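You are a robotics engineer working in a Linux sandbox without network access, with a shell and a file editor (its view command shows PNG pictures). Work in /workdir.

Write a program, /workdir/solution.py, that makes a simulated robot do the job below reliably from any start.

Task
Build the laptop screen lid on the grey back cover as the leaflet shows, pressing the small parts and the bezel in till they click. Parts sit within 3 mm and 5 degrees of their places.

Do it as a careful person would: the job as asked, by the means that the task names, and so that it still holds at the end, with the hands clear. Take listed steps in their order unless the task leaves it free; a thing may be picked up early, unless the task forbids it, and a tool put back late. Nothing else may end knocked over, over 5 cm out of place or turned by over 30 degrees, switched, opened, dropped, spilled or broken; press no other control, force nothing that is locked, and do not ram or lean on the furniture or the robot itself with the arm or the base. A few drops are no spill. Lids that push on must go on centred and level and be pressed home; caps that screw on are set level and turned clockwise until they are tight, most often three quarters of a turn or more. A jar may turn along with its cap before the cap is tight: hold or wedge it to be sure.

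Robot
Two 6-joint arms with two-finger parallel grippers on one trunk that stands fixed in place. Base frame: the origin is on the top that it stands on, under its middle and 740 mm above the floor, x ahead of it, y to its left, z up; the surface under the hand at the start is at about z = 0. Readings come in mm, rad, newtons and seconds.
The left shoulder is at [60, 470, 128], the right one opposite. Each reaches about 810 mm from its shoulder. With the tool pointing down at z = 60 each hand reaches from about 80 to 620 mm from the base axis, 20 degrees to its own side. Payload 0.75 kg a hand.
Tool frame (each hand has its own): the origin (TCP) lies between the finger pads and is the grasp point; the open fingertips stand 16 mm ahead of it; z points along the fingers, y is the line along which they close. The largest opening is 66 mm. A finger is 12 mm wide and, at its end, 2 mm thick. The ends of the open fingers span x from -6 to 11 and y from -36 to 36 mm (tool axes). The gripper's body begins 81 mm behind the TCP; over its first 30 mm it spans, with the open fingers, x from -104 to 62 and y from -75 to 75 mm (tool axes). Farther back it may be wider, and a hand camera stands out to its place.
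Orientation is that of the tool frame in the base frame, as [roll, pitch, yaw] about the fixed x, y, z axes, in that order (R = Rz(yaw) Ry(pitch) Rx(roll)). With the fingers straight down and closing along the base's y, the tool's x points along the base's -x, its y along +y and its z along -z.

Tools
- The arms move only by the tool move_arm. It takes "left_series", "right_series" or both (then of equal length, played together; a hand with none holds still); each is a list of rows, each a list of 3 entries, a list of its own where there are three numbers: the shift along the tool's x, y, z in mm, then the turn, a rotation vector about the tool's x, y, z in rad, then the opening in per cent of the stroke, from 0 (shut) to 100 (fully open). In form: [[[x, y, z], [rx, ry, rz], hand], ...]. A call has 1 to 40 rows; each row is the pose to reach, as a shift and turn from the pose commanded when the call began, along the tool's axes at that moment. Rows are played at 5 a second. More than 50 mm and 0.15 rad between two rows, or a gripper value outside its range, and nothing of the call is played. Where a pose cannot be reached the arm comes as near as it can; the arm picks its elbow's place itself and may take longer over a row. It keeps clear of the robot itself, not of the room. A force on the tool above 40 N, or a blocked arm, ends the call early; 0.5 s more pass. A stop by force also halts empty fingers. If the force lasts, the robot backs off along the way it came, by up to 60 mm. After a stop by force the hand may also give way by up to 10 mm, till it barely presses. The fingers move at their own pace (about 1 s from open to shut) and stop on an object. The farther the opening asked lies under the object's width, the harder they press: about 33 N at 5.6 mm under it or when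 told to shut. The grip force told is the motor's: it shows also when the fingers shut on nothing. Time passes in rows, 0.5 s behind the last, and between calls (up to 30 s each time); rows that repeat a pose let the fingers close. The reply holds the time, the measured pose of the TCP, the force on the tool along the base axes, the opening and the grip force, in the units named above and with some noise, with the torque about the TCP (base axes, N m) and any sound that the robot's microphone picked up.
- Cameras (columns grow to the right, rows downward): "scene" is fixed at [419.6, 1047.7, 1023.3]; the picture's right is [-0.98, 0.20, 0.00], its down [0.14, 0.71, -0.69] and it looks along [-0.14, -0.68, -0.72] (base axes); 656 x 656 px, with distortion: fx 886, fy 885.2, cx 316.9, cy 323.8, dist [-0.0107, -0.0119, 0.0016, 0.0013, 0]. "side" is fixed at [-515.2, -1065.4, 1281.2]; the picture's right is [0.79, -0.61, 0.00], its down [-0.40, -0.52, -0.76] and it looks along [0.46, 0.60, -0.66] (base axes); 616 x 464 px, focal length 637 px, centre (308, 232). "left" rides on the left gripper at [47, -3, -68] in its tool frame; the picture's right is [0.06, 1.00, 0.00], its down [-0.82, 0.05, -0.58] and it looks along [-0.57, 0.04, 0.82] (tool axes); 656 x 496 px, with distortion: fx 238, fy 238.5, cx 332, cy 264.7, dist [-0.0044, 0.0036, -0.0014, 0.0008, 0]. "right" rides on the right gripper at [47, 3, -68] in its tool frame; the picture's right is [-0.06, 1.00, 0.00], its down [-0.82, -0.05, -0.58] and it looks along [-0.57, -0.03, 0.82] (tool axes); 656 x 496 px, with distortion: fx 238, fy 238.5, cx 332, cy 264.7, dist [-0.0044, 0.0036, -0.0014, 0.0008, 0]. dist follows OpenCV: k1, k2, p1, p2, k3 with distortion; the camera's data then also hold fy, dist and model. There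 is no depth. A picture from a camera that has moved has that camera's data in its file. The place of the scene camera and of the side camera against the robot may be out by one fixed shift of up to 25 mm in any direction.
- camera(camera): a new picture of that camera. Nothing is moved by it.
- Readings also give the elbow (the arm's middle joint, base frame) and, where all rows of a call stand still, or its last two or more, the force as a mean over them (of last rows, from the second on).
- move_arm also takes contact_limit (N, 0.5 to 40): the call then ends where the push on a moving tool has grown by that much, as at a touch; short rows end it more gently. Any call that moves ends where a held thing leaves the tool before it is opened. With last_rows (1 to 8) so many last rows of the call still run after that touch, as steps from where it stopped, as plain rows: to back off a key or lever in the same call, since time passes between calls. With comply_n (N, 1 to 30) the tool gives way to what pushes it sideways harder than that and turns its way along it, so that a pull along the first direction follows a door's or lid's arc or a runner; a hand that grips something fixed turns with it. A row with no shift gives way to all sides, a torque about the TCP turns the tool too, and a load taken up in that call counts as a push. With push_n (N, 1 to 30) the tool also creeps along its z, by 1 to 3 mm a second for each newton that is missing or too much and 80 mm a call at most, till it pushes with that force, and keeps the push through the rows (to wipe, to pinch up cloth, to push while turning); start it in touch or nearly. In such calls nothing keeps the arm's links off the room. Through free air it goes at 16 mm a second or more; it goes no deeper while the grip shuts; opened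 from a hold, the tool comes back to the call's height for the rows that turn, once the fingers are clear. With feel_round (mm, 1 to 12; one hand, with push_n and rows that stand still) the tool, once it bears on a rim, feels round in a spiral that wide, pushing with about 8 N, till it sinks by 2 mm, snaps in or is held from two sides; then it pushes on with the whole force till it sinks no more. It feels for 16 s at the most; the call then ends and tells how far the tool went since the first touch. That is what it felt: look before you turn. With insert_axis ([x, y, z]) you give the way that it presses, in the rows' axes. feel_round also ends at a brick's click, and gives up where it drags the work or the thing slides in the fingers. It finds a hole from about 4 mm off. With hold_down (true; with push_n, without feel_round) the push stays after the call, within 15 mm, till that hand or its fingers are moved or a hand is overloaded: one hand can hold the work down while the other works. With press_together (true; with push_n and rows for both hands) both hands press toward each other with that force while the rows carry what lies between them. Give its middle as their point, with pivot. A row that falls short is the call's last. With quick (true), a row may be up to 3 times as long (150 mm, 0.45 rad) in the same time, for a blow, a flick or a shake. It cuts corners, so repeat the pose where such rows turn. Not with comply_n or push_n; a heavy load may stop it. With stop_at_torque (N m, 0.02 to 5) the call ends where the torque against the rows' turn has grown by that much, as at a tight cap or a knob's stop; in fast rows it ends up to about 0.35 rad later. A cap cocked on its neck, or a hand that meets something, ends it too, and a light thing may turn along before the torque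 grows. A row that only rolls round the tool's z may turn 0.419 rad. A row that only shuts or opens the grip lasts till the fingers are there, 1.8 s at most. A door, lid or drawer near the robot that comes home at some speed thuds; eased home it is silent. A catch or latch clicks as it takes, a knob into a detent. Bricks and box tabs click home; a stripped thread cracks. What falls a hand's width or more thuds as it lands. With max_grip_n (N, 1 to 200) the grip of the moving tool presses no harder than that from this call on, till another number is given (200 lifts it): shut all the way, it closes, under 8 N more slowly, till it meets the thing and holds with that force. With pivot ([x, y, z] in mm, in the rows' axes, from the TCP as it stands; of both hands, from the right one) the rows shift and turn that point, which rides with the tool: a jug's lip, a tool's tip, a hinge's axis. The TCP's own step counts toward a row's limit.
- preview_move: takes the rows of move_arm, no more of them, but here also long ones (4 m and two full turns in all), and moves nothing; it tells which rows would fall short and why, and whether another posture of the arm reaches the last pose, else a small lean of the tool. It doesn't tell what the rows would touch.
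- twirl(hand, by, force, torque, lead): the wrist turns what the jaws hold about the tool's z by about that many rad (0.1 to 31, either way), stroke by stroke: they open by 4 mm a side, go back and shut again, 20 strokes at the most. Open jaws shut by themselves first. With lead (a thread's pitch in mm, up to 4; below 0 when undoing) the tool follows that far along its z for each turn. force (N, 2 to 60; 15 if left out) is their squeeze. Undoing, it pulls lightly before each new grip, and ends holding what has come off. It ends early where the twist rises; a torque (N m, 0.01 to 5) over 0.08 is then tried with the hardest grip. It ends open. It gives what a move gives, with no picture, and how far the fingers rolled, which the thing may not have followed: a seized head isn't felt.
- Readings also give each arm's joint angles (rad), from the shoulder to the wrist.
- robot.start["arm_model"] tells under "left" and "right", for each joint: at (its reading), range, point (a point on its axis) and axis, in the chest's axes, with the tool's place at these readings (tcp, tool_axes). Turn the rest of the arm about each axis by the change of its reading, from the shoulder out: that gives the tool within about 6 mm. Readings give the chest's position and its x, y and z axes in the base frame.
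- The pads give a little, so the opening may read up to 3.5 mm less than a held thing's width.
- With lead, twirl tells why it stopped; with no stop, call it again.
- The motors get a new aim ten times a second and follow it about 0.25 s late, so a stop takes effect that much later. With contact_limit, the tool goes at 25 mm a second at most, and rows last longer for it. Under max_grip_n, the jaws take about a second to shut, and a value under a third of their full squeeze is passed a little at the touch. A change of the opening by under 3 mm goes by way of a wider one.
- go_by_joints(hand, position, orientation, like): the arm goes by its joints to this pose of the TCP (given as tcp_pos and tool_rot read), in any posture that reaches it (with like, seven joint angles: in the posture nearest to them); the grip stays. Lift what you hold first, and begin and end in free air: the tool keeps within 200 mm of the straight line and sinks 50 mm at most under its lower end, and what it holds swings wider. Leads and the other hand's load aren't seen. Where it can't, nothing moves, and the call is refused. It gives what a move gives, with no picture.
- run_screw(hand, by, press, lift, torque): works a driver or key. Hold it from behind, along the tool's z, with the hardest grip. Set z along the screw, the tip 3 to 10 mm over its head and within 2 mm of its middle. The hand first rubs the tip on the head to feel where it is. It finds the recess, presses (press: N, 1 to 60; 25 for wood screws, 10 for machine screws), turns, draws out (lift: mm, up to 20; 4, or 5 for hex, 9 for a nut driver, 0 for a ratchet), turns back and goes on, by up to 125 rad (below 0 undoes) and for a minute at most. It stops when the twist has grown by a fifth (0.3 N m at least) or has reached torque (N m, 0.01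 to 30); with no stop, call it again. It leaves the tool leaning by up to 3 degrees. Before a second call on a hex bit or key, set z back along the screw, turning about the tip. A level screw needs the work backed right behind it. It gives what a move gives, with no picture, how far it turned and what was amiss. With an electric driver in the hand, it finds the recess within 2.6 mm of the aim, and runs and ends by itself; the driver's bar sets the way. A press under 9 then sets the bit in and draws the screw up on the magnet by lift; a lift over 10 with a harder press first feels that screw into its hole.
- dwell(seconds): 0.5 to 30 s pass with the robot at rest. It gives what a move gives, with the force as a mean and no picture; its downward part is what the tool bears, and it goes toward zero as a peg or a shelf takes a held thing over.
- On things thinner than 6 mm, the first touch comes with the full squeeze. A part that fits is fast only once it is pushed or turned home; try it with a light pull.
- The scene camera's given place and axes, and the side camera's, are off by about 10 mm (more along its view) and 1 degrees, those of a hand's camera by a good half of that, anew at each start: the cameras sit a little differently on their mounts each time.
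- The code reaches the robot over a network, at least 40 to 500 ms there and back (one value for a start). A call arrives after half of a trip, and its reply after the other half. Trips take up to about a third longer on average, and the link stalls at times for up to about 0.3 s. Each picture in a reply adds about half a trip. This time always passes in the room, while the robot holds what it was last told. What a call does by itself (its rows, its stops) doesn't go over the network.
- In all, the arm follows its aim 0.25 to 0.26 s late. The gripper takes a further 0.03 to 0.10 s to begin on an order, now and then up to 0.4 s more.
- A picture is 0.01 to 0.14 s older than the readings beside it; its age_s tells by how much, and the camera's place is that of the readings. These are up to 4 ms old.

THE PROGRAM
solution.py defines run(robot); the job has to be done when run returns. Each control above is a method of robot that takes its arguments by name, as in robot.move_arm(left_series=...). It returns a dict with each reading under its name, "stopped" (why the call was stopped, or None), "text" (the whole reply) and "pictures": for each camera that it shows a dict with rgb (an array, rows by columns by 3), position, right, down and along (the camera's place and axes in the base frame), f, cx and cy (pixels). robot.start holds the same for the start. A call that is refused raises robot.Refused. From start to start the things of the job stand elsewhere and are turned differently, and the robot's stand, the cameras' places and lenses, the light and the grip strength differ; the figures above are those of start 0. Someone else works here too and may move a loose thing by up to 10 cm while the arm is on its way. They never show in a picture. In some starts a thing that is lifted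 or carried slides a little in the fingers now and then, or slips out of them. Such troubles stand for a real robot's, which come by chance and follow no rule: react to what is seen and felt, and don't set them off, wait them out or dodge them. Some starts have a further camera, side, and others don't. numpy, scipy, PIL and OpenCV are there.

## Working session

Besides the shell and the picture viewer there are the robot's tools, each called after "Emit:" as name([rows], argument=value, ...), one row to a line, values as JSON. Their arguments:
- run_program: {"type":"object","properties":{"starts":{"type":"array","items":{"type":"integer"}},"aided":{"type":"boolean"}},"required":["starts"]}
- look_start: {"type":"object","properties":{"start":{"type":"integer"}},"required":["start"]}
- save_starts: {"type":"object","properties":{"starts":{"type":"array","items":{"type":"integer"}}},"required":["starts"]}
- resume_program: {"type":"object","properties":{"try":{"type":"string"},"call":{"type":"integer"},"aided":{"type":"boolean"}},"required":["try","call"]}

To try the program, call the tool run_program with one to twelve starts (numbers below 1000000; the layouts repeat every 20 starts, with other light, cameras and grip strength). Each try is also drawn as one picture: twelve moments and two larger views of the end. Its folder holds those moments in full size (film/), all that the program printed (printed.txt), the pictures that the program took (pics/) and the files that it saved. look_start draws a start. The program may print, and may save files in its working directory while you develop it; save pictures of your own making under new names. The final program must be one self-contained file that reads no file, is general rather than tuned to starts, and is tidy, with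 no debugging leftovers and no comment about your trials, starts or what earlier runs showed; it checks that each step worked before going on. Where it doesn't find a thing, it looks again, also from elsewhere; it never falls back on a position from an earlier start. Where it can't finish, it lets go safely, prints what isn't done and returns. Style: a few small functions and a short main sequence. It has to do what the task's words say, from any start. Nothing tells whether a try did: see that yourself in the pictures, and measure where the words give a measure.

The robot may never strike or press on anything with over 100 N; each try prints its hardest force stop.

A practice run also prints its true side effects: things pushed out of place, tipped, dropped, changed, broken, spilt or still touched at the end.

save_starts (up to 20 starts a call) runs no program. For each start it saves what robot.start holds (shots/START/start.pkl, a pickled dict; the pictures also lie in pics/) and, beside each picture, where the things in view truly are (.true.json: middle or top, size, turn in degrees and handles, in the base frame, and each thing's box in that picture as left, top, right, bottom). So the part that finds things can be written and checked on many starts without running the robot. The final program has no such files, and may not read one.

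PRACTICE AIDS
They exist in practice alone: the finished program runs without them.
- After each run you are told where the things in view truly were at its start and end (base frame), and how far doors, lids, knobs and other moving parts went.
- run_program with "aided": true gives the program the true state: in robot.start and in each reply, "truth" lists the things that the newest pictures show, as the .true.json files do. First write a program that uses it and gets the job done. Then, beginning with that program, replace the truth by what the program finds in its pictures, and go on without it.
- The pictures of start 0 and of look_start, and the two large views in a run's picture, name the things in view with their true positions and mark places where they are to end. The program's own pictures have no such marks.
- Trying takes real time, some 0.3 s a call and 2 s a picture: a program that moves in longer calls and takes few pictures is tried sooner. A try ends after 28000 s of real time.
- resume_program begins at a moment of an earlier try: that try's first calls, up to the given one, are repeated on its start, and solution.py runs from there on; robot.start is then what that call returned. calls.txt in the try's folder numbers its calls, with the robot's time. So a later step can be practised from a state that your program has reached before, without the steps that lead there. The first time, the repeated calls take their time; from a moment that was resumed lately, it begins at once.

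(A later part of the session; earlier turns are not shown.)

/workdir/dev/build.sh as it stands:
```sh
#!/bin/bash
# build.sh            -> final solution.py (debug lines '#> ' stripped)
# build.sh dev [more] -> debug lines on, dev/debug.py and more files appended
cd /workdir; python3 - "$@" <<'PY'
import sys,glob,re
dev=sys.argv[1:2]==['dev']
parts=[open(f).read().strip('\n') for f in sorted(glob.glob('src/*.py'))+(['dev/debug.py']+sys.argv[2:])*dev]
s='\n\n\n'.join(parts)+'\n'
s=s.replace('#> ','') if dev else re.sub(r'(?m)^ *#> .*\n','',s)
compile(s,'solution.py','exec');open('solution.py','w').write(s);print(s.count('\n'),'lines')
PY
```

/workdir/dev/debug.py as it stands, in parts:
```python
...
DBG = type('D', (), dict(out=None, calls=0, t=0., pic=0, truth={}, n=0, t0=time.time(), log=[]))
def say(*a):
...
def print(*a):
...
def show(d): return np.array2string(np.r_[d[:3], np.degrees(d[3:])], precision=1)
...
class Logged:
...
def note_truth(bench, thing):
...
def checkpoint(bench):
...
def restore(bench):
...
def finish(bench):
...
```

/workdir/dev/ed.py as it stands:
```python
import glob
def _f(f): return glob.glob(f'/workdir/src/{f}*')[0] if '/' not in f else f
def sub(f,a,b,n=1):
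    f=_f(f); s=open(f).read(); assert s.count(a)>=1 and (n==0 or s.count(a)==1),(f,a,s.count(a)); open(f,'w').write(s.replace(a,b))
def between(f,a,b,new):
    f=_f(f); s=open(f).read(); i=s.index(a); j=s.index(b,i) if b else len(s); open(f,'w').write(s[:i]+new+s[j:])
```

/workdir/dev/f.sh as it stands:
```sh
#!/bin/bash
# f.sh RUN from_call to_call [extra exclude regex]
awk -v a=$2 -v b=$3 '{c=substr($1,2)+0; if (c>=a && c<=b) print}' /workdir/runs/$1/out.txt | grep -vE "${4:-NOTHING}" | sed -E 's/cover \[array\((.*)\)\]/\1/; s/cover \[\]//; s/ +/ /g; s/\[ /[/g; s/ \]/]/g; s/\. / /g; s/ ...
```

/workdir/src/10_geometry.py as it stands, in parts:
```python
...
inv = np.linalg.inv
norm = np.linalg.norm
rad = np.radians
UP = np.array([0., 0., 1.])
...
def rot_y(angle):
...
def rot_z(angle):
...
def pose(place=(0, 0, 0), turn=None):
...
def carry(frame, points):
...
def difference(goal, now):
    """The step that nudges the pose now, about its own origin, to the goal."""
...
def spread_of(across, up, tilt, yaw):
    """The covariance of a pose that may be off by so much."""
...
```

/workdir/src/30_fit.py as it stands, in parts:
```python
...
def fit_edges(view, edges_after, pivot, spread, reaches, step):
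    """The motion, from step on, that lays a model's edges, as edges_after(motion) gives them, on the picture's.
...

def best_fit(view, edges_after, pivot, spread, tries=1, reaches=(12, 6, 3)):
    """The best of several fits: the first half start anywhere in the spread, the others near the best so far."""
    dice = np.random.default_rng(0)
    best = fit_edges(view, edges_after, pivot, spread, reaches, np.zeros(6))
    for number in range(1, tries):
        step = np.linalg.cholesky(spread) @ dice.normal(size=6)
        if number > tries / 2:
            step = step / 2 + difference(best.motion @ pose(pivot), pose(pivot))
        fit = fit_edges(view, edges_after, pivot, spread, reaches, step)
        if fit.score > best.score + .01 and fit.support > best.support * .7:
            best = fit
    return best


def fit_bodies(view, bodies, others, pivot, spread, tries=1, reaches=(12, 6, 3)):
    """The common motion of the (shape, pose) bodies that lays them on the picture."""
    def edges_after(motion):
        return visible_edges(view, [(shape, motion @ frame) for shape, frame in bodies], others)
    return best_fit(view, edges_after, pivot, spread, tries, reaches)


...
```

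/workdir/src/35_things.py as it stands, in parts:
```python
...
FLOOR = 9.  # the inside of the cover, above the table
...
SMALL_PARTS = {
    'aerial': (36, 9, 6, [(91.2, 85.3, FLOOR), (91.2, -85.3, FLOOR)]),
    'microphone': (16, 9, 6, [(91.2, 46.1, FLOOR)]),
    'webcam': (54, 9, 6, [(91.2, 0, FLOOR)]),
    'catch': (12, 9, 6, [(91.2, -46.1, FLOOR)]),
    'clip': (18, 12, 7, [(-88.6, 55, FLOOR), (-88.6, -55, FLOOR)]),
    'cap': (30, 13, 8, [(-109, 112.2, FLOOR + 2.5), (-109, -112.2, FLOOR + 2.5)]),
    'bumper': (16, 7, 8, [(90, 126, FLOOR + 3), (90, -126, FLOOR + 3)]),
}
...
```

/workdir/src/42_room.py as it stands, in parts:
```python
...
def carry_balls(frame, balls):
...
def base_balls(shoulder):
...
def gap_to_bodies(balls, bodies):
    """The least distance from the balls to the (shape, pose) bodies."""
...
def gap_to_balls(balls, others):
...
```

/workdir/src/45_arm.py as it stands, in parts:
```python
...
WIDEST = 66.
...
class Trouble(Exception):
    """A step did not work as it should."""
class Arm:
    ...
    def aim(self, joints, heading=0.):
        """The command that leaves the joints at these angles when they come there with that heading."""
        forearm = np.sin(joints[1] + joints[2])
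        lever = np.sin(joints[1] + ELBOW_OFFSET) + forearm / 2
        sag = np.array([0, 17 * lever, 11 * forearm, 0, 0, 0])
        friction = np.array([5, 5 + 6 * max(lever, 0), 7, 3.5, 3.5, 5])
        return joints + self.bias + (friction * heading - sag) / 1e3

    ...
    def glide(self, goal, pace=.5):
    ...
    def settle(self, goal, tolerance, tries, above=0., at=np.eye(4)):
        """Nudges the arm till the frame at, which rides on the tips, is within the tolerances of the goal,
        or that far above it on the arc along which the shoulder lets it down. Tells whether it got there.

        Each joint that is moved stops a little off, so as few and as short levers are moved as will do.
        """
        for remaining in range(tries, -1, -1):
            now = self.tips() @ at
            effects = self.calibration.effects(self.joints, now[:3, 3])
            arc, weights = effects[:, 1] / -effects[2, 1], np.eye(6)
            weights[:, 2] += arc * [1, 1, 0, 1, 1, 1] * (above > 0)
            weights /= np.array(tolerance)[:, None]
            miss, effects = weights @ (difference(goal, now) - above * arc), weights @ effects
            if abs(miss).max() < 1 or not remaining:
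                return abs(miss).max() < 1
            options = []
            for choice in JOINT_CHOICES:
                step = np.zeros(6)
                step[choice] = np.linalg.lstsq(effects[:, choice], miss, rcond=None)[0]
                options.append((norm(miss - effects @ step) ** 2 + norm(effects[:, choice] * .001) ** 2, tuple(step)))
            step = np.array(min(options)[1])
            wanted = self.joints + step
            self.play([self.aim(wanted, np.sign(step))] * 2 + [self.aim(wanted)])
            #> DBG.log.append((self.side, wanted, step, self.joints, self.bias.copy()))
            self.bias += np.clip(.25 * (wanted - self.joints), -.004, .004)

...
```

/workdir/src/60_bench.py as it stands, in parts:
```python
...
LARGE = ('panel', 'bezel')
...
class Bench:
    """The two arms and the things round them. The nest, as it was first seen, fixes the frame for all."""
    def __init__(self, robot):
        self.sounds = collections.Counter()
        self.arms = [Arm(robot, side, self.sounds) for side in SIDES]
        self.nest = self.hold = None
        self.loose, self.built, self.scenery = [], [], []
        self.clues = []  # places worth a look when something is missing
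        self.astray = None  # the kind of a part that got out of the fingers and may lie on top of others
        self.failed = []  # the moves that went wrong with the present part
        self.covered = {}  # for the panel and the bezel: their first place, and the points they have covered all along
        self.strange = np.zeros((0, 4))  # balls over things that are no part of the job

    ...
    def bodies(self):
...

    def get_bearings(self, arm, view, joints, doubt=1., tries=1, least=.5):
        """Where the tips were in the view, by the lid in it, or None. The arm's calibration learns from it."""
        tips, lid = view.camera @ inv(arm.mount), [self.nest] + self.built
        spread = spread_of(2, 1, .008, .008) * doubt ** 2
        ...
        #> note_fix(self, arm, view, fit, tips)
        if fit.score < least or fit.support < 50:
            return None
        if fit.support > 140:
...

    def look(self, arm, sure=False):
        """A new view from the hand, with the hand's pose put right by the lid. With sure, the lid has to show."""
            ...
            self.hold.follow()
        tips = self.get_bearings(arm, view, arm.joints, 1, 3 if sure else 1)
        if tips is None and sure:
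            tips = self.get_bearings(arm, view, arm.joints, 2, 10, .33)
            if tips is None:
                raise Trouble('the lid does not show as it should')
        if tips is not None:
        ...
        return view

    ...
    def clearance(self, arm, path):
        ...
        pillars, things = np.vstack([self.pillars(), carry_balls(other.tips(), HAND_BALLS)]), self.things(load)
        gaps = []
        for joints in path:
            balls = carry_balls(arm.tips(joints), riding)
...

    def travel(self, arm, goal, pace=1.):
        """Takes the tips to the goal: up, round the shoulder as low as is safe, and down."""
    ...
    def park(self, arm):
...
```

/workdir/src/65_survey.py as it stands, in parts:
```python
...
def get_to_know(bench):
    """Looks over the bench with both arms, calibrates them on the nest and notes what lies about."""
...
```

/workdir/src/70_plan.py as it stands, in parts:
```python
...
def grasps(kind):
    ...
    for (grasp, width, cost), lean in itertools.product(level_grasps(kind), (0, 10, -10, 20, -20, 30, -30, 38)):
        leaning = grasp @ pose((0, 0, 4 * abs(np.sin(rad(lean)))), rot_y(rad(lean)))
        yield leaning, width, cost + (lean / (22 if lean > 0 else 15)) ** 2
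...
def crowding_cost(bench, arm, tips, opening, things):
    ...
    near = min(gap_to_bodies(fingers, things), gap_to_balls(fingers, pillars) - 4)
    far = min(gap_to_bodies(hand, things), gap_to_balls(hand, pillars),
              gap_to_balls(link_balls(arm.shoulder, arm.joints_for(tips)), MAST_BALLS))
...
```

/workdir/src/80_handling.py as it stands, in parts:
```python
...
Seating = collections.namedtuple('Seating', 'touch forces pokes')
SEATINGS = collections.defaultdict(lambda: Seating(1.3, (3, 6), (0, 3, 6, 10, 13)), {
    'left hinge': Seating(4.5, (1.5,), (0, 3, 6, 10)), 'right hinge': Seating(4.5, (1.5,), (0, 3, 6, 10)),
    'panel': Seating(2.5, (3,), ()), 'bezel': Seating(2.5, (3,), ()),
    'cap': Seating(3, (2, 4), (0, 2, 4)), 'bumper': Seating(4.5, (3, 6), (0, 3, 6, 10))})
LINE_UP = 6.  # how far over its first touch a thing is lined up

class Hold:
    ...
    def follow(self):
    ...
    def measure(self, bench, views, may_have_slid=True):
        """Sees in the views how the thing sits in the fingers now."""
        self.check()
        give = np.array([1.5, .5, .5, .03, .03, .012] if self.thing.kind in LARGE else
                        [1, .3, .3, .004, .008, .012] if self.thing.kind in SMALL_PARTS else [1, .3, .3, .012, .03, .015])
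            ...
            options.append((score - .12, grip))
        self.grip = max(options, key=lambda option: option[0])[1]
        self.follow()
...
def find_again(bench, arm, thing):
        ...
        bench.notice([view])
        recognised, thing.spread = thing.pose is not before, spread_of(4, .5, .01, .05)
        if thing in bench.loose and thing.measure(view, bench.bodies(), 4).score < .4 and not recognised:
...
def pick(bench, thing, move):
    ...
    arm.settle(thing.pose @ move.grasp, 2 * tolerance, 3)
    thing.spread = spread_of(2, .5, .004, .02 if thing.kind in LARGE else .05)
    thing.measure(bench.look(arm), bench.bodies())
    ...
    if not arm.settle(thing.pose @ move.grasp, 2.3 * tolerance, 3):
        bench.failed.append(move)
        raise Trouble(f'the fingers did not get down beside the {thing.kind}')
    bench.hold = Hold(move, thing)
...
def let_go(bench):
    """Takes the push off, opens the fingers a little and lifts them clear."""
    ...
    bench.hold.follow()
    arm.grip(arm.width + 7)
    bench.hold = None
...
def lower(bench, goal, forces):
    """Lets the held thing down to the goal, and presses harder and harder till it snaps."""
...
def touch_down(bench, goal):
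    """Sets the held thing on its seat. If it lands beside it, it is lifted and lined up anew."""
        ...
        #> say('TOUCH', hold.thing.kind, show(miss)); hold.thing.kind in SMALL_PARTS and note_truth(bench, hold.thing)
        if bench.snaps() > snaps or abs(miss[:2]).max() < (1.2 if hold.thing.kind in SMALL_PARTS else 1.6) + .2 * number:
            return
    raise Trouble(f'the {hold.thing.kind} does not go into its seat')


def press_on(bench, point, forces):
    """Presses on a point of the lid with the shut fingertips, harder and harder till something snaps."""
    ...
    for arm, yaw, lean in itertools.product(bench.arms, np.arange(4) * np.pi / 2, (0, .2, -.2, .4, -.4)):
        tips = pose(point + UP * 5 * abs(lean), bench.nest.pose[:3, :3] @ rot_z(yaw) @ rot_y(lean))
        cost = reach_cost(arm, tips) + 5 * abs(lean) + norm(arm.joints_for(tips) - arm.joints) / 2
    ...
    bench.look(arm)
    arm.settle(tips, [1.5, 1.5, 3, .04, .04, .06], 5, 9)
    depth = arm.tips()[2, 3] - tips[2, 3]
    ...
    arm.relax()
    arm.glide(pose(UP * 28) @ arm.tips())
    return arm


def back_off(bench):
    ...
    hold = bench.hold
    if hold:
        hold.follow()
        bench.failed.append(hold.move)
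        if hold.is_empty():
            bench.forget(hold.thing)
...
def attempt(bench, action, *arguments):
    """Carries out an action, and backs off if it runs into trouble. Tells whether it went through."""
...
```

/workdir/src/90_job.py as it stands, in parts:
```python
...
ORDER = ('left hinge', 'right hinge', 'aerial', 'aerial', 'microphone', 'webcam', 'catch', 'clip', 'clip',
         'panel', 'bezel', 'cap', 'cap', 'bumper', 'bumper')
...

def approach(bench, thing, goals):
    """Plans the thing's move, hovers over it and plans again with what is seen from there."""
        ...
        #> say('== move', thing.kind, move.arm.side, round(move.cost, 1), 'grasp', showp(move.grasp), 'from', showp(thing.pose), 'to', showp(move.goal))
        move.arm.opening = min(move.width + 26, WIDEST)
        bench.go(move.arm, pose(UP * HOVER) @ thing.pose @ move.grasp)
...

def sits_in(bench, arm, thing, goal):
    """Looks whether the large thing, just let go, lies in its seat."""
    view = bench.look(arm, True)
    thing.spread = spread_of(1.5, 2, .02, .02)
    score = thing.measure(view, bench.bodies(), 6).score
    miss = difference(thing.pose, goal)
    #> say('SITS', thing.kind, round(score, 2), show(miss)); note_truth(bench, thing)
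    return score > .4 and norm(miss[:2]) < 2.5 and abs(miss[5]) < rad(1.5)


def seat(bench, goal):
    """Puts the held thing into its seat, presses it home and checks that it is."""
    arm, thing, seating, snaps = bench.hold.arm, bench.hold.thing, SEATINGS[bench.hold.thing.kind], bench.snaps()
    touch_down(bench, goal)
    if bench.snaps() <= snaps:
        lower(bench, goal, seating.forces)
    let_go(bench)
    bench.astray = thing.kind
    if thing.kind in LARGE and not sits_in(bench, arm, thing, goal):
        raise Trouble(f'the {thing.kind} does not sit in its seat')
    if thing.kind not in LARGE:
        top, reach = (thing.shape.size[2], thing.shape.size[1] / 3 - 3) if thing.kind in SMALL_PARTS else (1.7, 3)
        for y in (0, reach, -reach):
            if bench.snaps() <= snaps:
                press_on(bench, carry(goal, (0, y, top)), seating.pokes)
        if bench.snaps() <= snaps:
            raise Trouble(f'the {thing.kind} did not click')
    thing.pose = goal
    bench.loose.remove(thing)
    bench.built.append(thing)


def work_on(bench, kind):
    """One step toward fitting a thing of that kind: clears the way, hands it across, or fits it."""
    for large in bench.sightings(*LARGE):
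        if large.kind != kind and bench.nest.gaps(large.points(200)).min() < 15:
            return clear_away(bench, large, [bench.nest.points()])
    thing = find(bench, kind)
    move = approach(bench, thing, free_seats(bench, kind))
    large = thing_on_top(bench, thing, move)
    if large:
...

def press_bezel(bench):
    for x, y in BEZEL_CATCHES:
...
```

```bash
cd /workdir && grep -B3 "TEXT stopped" runs/015_start3/out.txt | grep -E "TRUE|travel|TEXT" | cut -c1-130; grep -h "^\S* \S* travel" runs/015_*/out.txt | grep -E "\] \[[^]]*\]$" | sed -E 's/.*\] \[(.*)\]$/\1/' | awk '{m=-999; for(i=1;i<=NF;i++) if ($i+0>m) m=$i+0; if (m<10) print m}' | sort -n | uniq -c | tr '\n' ';'; grep -h -B1 "TRUE panel" runs/015_*/out.txt | grep TRUE | grep -o "tilt [0-9]*" | sort | uniq -c | tr '\n' ';'; grep -c "left the tool" runs/01[45]_*/printed.txt | grep -v ":0"
```

```text
[73 183s]  TRUE panel [-211.  216.   27.    0.    0.    5.] tilt 0 [27.0, 49.0] est-true [ 1.4 -0.2  1.1] cover [array([0., 0.])]
[73 183s] travel left [411.3 518.7  32.1  -1.    0.3 -27.9] [  1.   5. -17.  -8.  20.]
[74 185s]   TEXT stopped in row 8 (left hand): the held thing left the tool; the commanded pose is now the measured one
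[85 202s]   TEXT stopped in row 9 (left hand): the held thing left the tool; the commanded pose is now the measured one
[276 535s]  TRUE panel [-215.  227.   26.    0.    0.    4.] tilt 0 [26.0, 48.0] est-true [ 1.1 -0.2  1.1] cover [array([-1.,  0.]
[276 535s] travel left [412.  518.3  31.3  -1.   -0.5 -28. ] [  1.   5. -19.  -8.  17.]
[277 539s]   TEXT stopped in row 11 (left hand): the held thing left the tool; the commanded pose is now the measured one
      1 7;      2 8;      3 tilt 0;     17 tilt 1;      1 tilt 13;      4 tilt 14;      3 tilt 15;     20 tilt 2;      1 tilt 4;     11 tilt 5;      1 tilt 6;runs/015_start3/printed.txt:3
```

```bash
cd /workdir && grep -E "TRUE panel.*tilt (5|1[345]) " runs/015_*/out.txt | cut -d: -f1 | uniq -c; n=$(grep -m1 -E "TRUE panel.*tilt 1[345] " runs/015_start2/out.txt | sed 's/\[//; s/ .*//'); dev/f.sh 015_start2 330 375 "loose|miss|bezel" | cut -c1-140
```

```text
      8 runs/015_start2/out.txt
      1 runs/015_start4/out.txt
      1 runs/015_start6/out.txt
      9 runs/015_start8/out.txt
[332] fix right 332 0.63/260 [0 0.3 0 0.1 0 0]
[332] TRUE clip [-88 -54 17 0 0 0] tilt 1 [17.0, 24.0] est-true [0.2 0.7 -0.1] 
[333] press 0 [0.3 0.4 1.3 -0.4 0.1 0.1] [0.2, 0.0, 1.7] 10.8
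[334] fix right 334 0.68/248 [0.1 -0.1 -0.1 -0 0.2 -0]
[334] TOUCH clip [0.4 0.3 1.2 -0.4 0.2 0.1]
[334] TRUE clip [-88 -55 11 0 0 0] tilt 0 [11.0, 17.0] est-true [-0.2 0.3 -0.8] 
[335] TEXT heard: snap
[335] press 3 [-0.2 0.2 -0.6 -0.7 0.3 0.1] [-1.5, -2.2, 6.3] 10.8
[338] ===== panel
[338] == move panel left 0.0 grasp [3 85.3 7 0 0 0] from [250.6 298.1 11.1 1.7 5.1 -159.4] to [368.8 -52 12 0 0 2.9]
[338] travel right [275 -470 200 0 0 33.7] [29]
[339] travel left [277 217.1 60.2 1.7 5.1 -159.4] [28]
[341] fix left 341 0.55/143 [0.1 0.3 -0.1 -0.1 -0.3 -0.1]
[341] see panel 341 0.89/140 [0.6 -3.9 0.8 -0.2 -0.5 -0.2] [-96.9 351.7 11.9 2 5.5 -162.5]
[344] fix left 344 0.46/52 [0.6 -0.6 -0 0.4 -0.3 -0.2]
[344] see panel 344 0.91/120 [0.3 -0.2 -0.1 0 0 -0.3] [-96.6 351.6 11.8 2 5.5 -162.8]
[344] at grasp [-0.7 -0.3 0.2 -0.2 0.2 -0.1] bias [-0.3 -0.5 1.9 -0.6 -2.7 -1.2]
[345] width 1.2
[347] fix left 347 0.48/163 [0.1 -0.7 -0.9 0.1 -0.4 0.1]
[347] see panel 347 0.95/73 [0.8 -0 -1.1 -0.6 -0.8 -0.1] [-97.9 351 37 2.9 5.6 -162.2]
[347] TRUE panel [-100 351 22 0 0 -162] tilt 6 [22.0, 73.0] est-true [2.1 0 15] 
[347] travel left [367.3 33.1 43.7 -1 -0.2 3] [-5 10 6 18]
[349] travel right [381.4 -237.7 102.8 0 -25 92.9] [99]
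[351] fix left 351 0.95/27 [0.1 -1.2 -0.2 -0.1 0.1 -0.2]
[351] PRINT the lid does not show as it should
[351] travel left [277.2 213 46.1 1 5.3 -159.8] [-3 13 -4 12 26]
[355] press 0 [-2.9 2.3 1.9 0.8 1 -0.1] [-0.8, -0.1, 4.5] 4.3
[356] press 2 [-2.9 2.3 1.6 0.8 1 -0.1] [-1.7, 1.5, 7.4] 4.3
[360] fix left 360 0.50/150 [0.4 -0.8 -0.9 0.1 -0.4 -0.1]
[360] see panel 360 0.16/50 [-3.3 -3.4 -8 1 -0.4 -4.3] [-99.3 354.1 13.6 0.8 4.8 -163]
[360] travel right [275 -470 200 0 0 80.1] [98]
[361] travel left [234.1 312.4 217.5 0 0 -42.6] [93]
[363] fix left 363 0.67/529 [0.1 0.9 -0 -0.2 -0.1 -0]
[363] large panel 363 0.57 357 [241.1 293.5 40 16.1 4 22]
[363] large panel 363 0.84 547 [247.3 295.9 39.9 -16.1 -2 -158.7]
[363] large panel 363 0.59 482 [394.5 359 20.9 -1.3 -6.2 13.4]
[363] large panel 363 0.19 127 [402.8 361.4 16.8 2.1 2.8 -166.5]
[363] == move panel left 0.0 grasp [3 85.3 7 0 0 180] from [247.3 295.9 39.9 -16.1 -2 -158.7] to [368.8 -52 12 0 0 2.9]
[363] travel left [274.4 216.4 63 16.1 2 21.3] [24]
[365] fix left 365 0.57/14 [0 -0.2 -0 0 0.1 0.1]
[365] see panel 365 0.88/241 [0.4 0.1 0.7 -1.2 1.3 0.5] [-100.2 353.7 40.5 -15.5 -3.6 -161.1]
[368] see panel 368 0.75/123 [-2.6 -1.4 0.7 -0.5 0 0.8] [-102.9 352.5 41.2 -15 -3.8 -160.3]
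[370] at grasp [0.7 0.6 0.7 -0.3 0 -0.1] bias [-0.2 -1 1.7 1 -0.5 -0.1]
[371] width 1.2
[373] fix left 373 0.46/11 [0 0 0 0 0 0.1]
[373] see panel 373 0.85/78 [0.7 0.4 -1.6 -1.7 0.5 0.6] [-101.5 352.1 66.4 -13.5 -5 -160]
[373] TRUE panel [-100 350 28 0 0 -161] tilt 15 [28.0, 128.0] est-true [-1.5 2.1 38.4] 
[373] travel left [369.7 33.2 42.7 1.6 -1.3 -177.2] [-9 -10 12 14 10 24]
[375] travel right [381.4 -237.7 102.8 0 -25 92.9] [99]
```

```bash
cd /workdir && python3 - <<'E'
import sys; sys.path.insert(0,'dev')
from ed import *
between('30','def best_fit','def fit_bodies','''def best_fit(view, edges_after, pivot, spread, tries=1, reaches=(12, 6, 3)):
    """The best of several fits: the first half start anywhere in the spread, the others near the best so far."""
    def step_of(fit):
        return difference(fit.motion @ pose(pivot), pose(pivot))

    def merit(fit):
        return fit.score - .004 * step_of(fit) @ inv(spread) @ step_of(fit)

    dice = np.random.default_rng(0)
    best = fit_edges(view, edges_after, pivot, spread, reaches, np.zeros(6))
    for number in range(1, tries):
        step = np.linalg.cholesky(spread) @ dice.normal(size=6)
        fit = fit_edges(view, edges_after, pivot, spread, reaches, step / 2 + step_of(best) if number > tries / 2 else step)
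        if merit(fit) > merit(best) + .01 and fit.support > best.support * .7:
            best = fit
    return best


''')
sub('35','91.2,','91.4,',0)
sub('35',"[(-109, 112.2, FLOOR + 2.5), (-109, -112.2, FLOOR + 2.5)]","[(-110.2, 112, FLOOR + 3), (-110.2, -112, FLOOR + 3)]")
sub('35',"[(90, 126, FLOOR + 3), (90, -126, FLOOR + 3)]","[(90, 126, FLOOR + 5), (90, -126, FLOOR + 5)]")
sub('45',"np.array([5, 5 + 6 * max(lever, 0), 7, 3.5, 3.5, 5])","np.array([6, 6.5 + 6 * max(lever, 0), 8, 3.5, 3.5, 5])")
sub('45',"self.bias += np.clip(.25 * (wanted - self.joints), -.004, .004)","self.bias = .95 * self.bias + np.clip(.2 * (wanted - self.joints), -.003, .003)")
sub('60',"tries=1, least=.5):","tries=1, least=(.5, 50)):")
sub('60',"if fit.score < least or fit.support < 50:","if fit.score < least[0] or fit.support < least[1]:")
between('60',"        tips = self.get_bearings(arm, view, arm.joints, 1, 3","            if tips is None:\n                raise",'''        tips = self.get_bearings(arm, view, arm.joints, 1, 3 if sure else 1, (.3, 15) if sure else (.42, 50))
        if tips is None and sure:
            tips = self.get_bearings(arm, view, arm.joints, 2, 12)
''')
between('60',"        gaps = []\n","    def travel",'''        stations = [carry_balls(arm.tips(joints), riding) for joints in path]
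        beside = [gap_to_balls(balls, pillars) for balls in stations]
        unavoidable = max(20 - min(beside[0], beside[-1]), 0) if load else 0
        return min([min(beside) + unavoidable] + [gap_to_bodies(balls, things) for balls in stations])

''')
sub('60',"self.nest = self.hold = None","self.nest = self.move = self.hold = None")
sub('70',"leaning = grasp @ pose((0, 0, 4 * abs(np.sin(rad(lean)))), rot_y(rad(lean)))","leaning = grasp @ pose((-3 * rad(lean), 0, 4 * abs(np.sin(rad(lean)))), rot_y(rad(lean)))")
sub('70',"far = min(gap_to_bodies(hand, things), gap_to_balls(hand, pillars),","far = min(gap_to_bodies(hand, things), gap_to_balls(hand, pillars), gap_to_balls(hand, base_balls(arm.shoulder)) / 3,")
between('80',"SEATINGS = ","LINE_UP =",'''SEATINGS = collections.defaultdict(lambda: Seating(1.5, (3, 6), (0, 3, 6, 10)), {
    'left hinge': Seating(6, (1.5,), (0, 3, 6, 10)), 'right hinge': Seating(6, (1.5,), (0, 3, 6, 10)),
    'panel': Seating(2.5, (3,), ()), 'bezel': Seating(2, (3,), (3, 7, 10, 13)),
    'cap': Seating(5.5, (2, 4), (0, 2, 4, 7)), 'bumper': Seating(4.2, (3,), (0, 3, 6, 10))})
''')
between('80',"        give = np.array(","        self.grip = max(",'''        if self.thing.kind in SMALL_PARTS:  # too small to tell its tilt
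            give, slide = [.8, .3, .15, .003, .003, .012], [4, .3, .15, .003, .003, .012]
        elif self.thing.kind in LARGE:
            give, slide = [1.5, .5, .5, .03, .03, .012], [6, 1, 2, .08, .1, .025]
        else:
            give, slide = [1, .3, .3, .012, .03, .015], [3, .5, 1, .03, .1, .03]
        options = [self.fit(bench, views, give, 3)]
        if may_have_slid and options[0][0] < .6:
            score, grip = self.fit(bench, views, slide, 12)
            options.append((score - .17, grip))
''')
sub('80',"spread_of(4, .5, .01, .05)","spread_of(4, .2, .004, .05)")
sub('80',"thing.spread = spread_of(2, .5, .004, .02 if thing.kind in LARGE else .05)","thing.spread = spread_of(2, .5, .006, .02) if thing.kind in LARGE else spread_of(2, .2, .004, .05)")
sub('80',"arm.grip(arm.width + 7)","arm.grip(arm.width + 12)")
sub('80',"""+ .2 * number:
            return
""","""+ .2 * number:
            return
        hold.arm.glide(pose(UP * 3) @ hold.arm.tips(), .2)
        if bench.snaps() > snaps:
            return lower(bench, goal, (0,))
""")
sub('80',"tips = pose(point + UP * 5 * abs(lean), bench.nest.pose[:3, :3] @ rot_z(yaw) @ rot_y(lean))","tips = pose(point, bench.nest.pose[:3, :3] @ rot_z(yaw) @ rot_y(lean)) @ pose((-5 * np.sign(lean), 0, 0))")
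sub('80',"arm.settle(tips, [1.5, 1.5, 3, .04, .04, .06], 5, 9)","arm.settle(tips, [1, 1, 3, .04, .04, .06], 6, 10)")
sub('80',"""    arm.glide(pose(UP * 28) @ arm.tips())
    return arm
""","""    arm.glide(pose(UP * 28) @ arm.tips())
""")
sub('80',"""    if hold:
        hold.follow()
        bench.failed.append(hold.move)
""","""    bench.failed, bench.move = bench.failed + [bench.move] * bool(bench.move), None
    if hold:
        hold.follow()
""")
sub('80',"        bench.failed.append(move)\n","")
sub('90',"        move.arm.opening = min(move.width + 26, WIDEST)","        bench.move, move.arm.opening = move, min(move.width + 26, WIDEST)")
between('90',"SEATS = ","def approach",'''SEATS = {'left hinge': [(-89.3, 112, FLOOR)], 'right hinge': [(-89.3, -112, FLOOR)],
         'panel': [(3, 0, FLOOR + 3)], 'bezel': [(0, 0, FLOOR + .1)],
         **{kind: part[3] for kind, part in SMALL_PARTS.items()}}


''')
between('90','def sits_in','def work_on','''def sits_in(bench, arm, thing, goal):
    """Looks whether the hinge, panel or bezel, just let go, lies in its seat."""
    view = bench.look(arm, True)
    thing.pose, thing.spread = goal, spread_of(2, 2.5, .02, .02)
    score = thing.measure(view, bench.bodies(), 8).score
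    miss = difference(thing.pose, goal)
    #> say('SITS', thing.kind, round(score, 2), show(miss)); note_truth(bench, thing)
    return score > .4 and norm(miss[:2]) < 2.5 and miss[2] < 4.5 and abs(miss[5]) < rad(3)


def pressing_points(thing):
    """The points of a thing that are pressed, one after the other, till it clicks."""
    if thing.kind == 'bezel':
        return [(-86, 0, 9), (89, 30, 9), (0, 137, 9), (0, -137, 9)]
    if thing.kind in SMALL_PARTS:
        _, length, height = thing.shape.size
        return [(0, y, height) for y in ([0, length / 4, -length / 4] if length > 20 else [0, 0])]
    return [(0, 0, 1.7)] * 2


def seat(bench, goal):
    """Puts the held thing into its seat, presses it home and checks that it is. All but the panel click."""
    arm, thing, seating, snaps = bench.hold.arm, bench.hold.thing, SEATINGS[bench.hold.thing.kind], bench.snaps()
    touch_down(bench, goal)
    if bench.snaps() <= snaps:
        lower(bench, goal, seating.forces)
    let_go(bench)
    bench.astray = thing.kind
    if bench.snaps() <= snaps and thing.kind not in SMALL_PARTS and not sits_in(bench, arm, thing, goal):
        raise Trouble(f'the {thing.kind} does not sit in its seat')
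    points = pressing_points(thing)
    while bench.snaps() <= snaps and thing.kind != 'panel':
        if not points:
            raise Trouble(f'the {thing.kind} did not click')
        press_on(bench, carry(goal, points.pop(0)), seating.pokes)
        #> note_truth(bench, thing)
    thing.pose = goal
    bench.loose.remove(thing)
    bench.built.append(thing)


''')
between('90','def press_bezel',None,'''def withdraw(bench):
    for arm in bench.arms:
        bench.park(arm)


def run(robot):
    #> robot = Logged(robot)
    bench = Bench(robot)
    #> DBG.bench = bench
    try:
        #> if not restore(bench): \\
        get_to_know(bench)
        for kind in ORDER[len(bench.built):]:
            #> say('=====', kind); checkpoint(bench)
            if not fit(bench, kind):
                break
        attempt(bench, withdraw)
    except (Trouble, robot.Refused) as trouble:
        print(trouble)
    #> except Exception: print(traceback.format_exc())
    if len(bench.built) < len(ORDER):
        print('not fitted:', ', '.join(ORDER[len(bench.built):]))
    #> finish(bench)
''')
E
./dev/build.sh dev
```

```text
1814 lines
```

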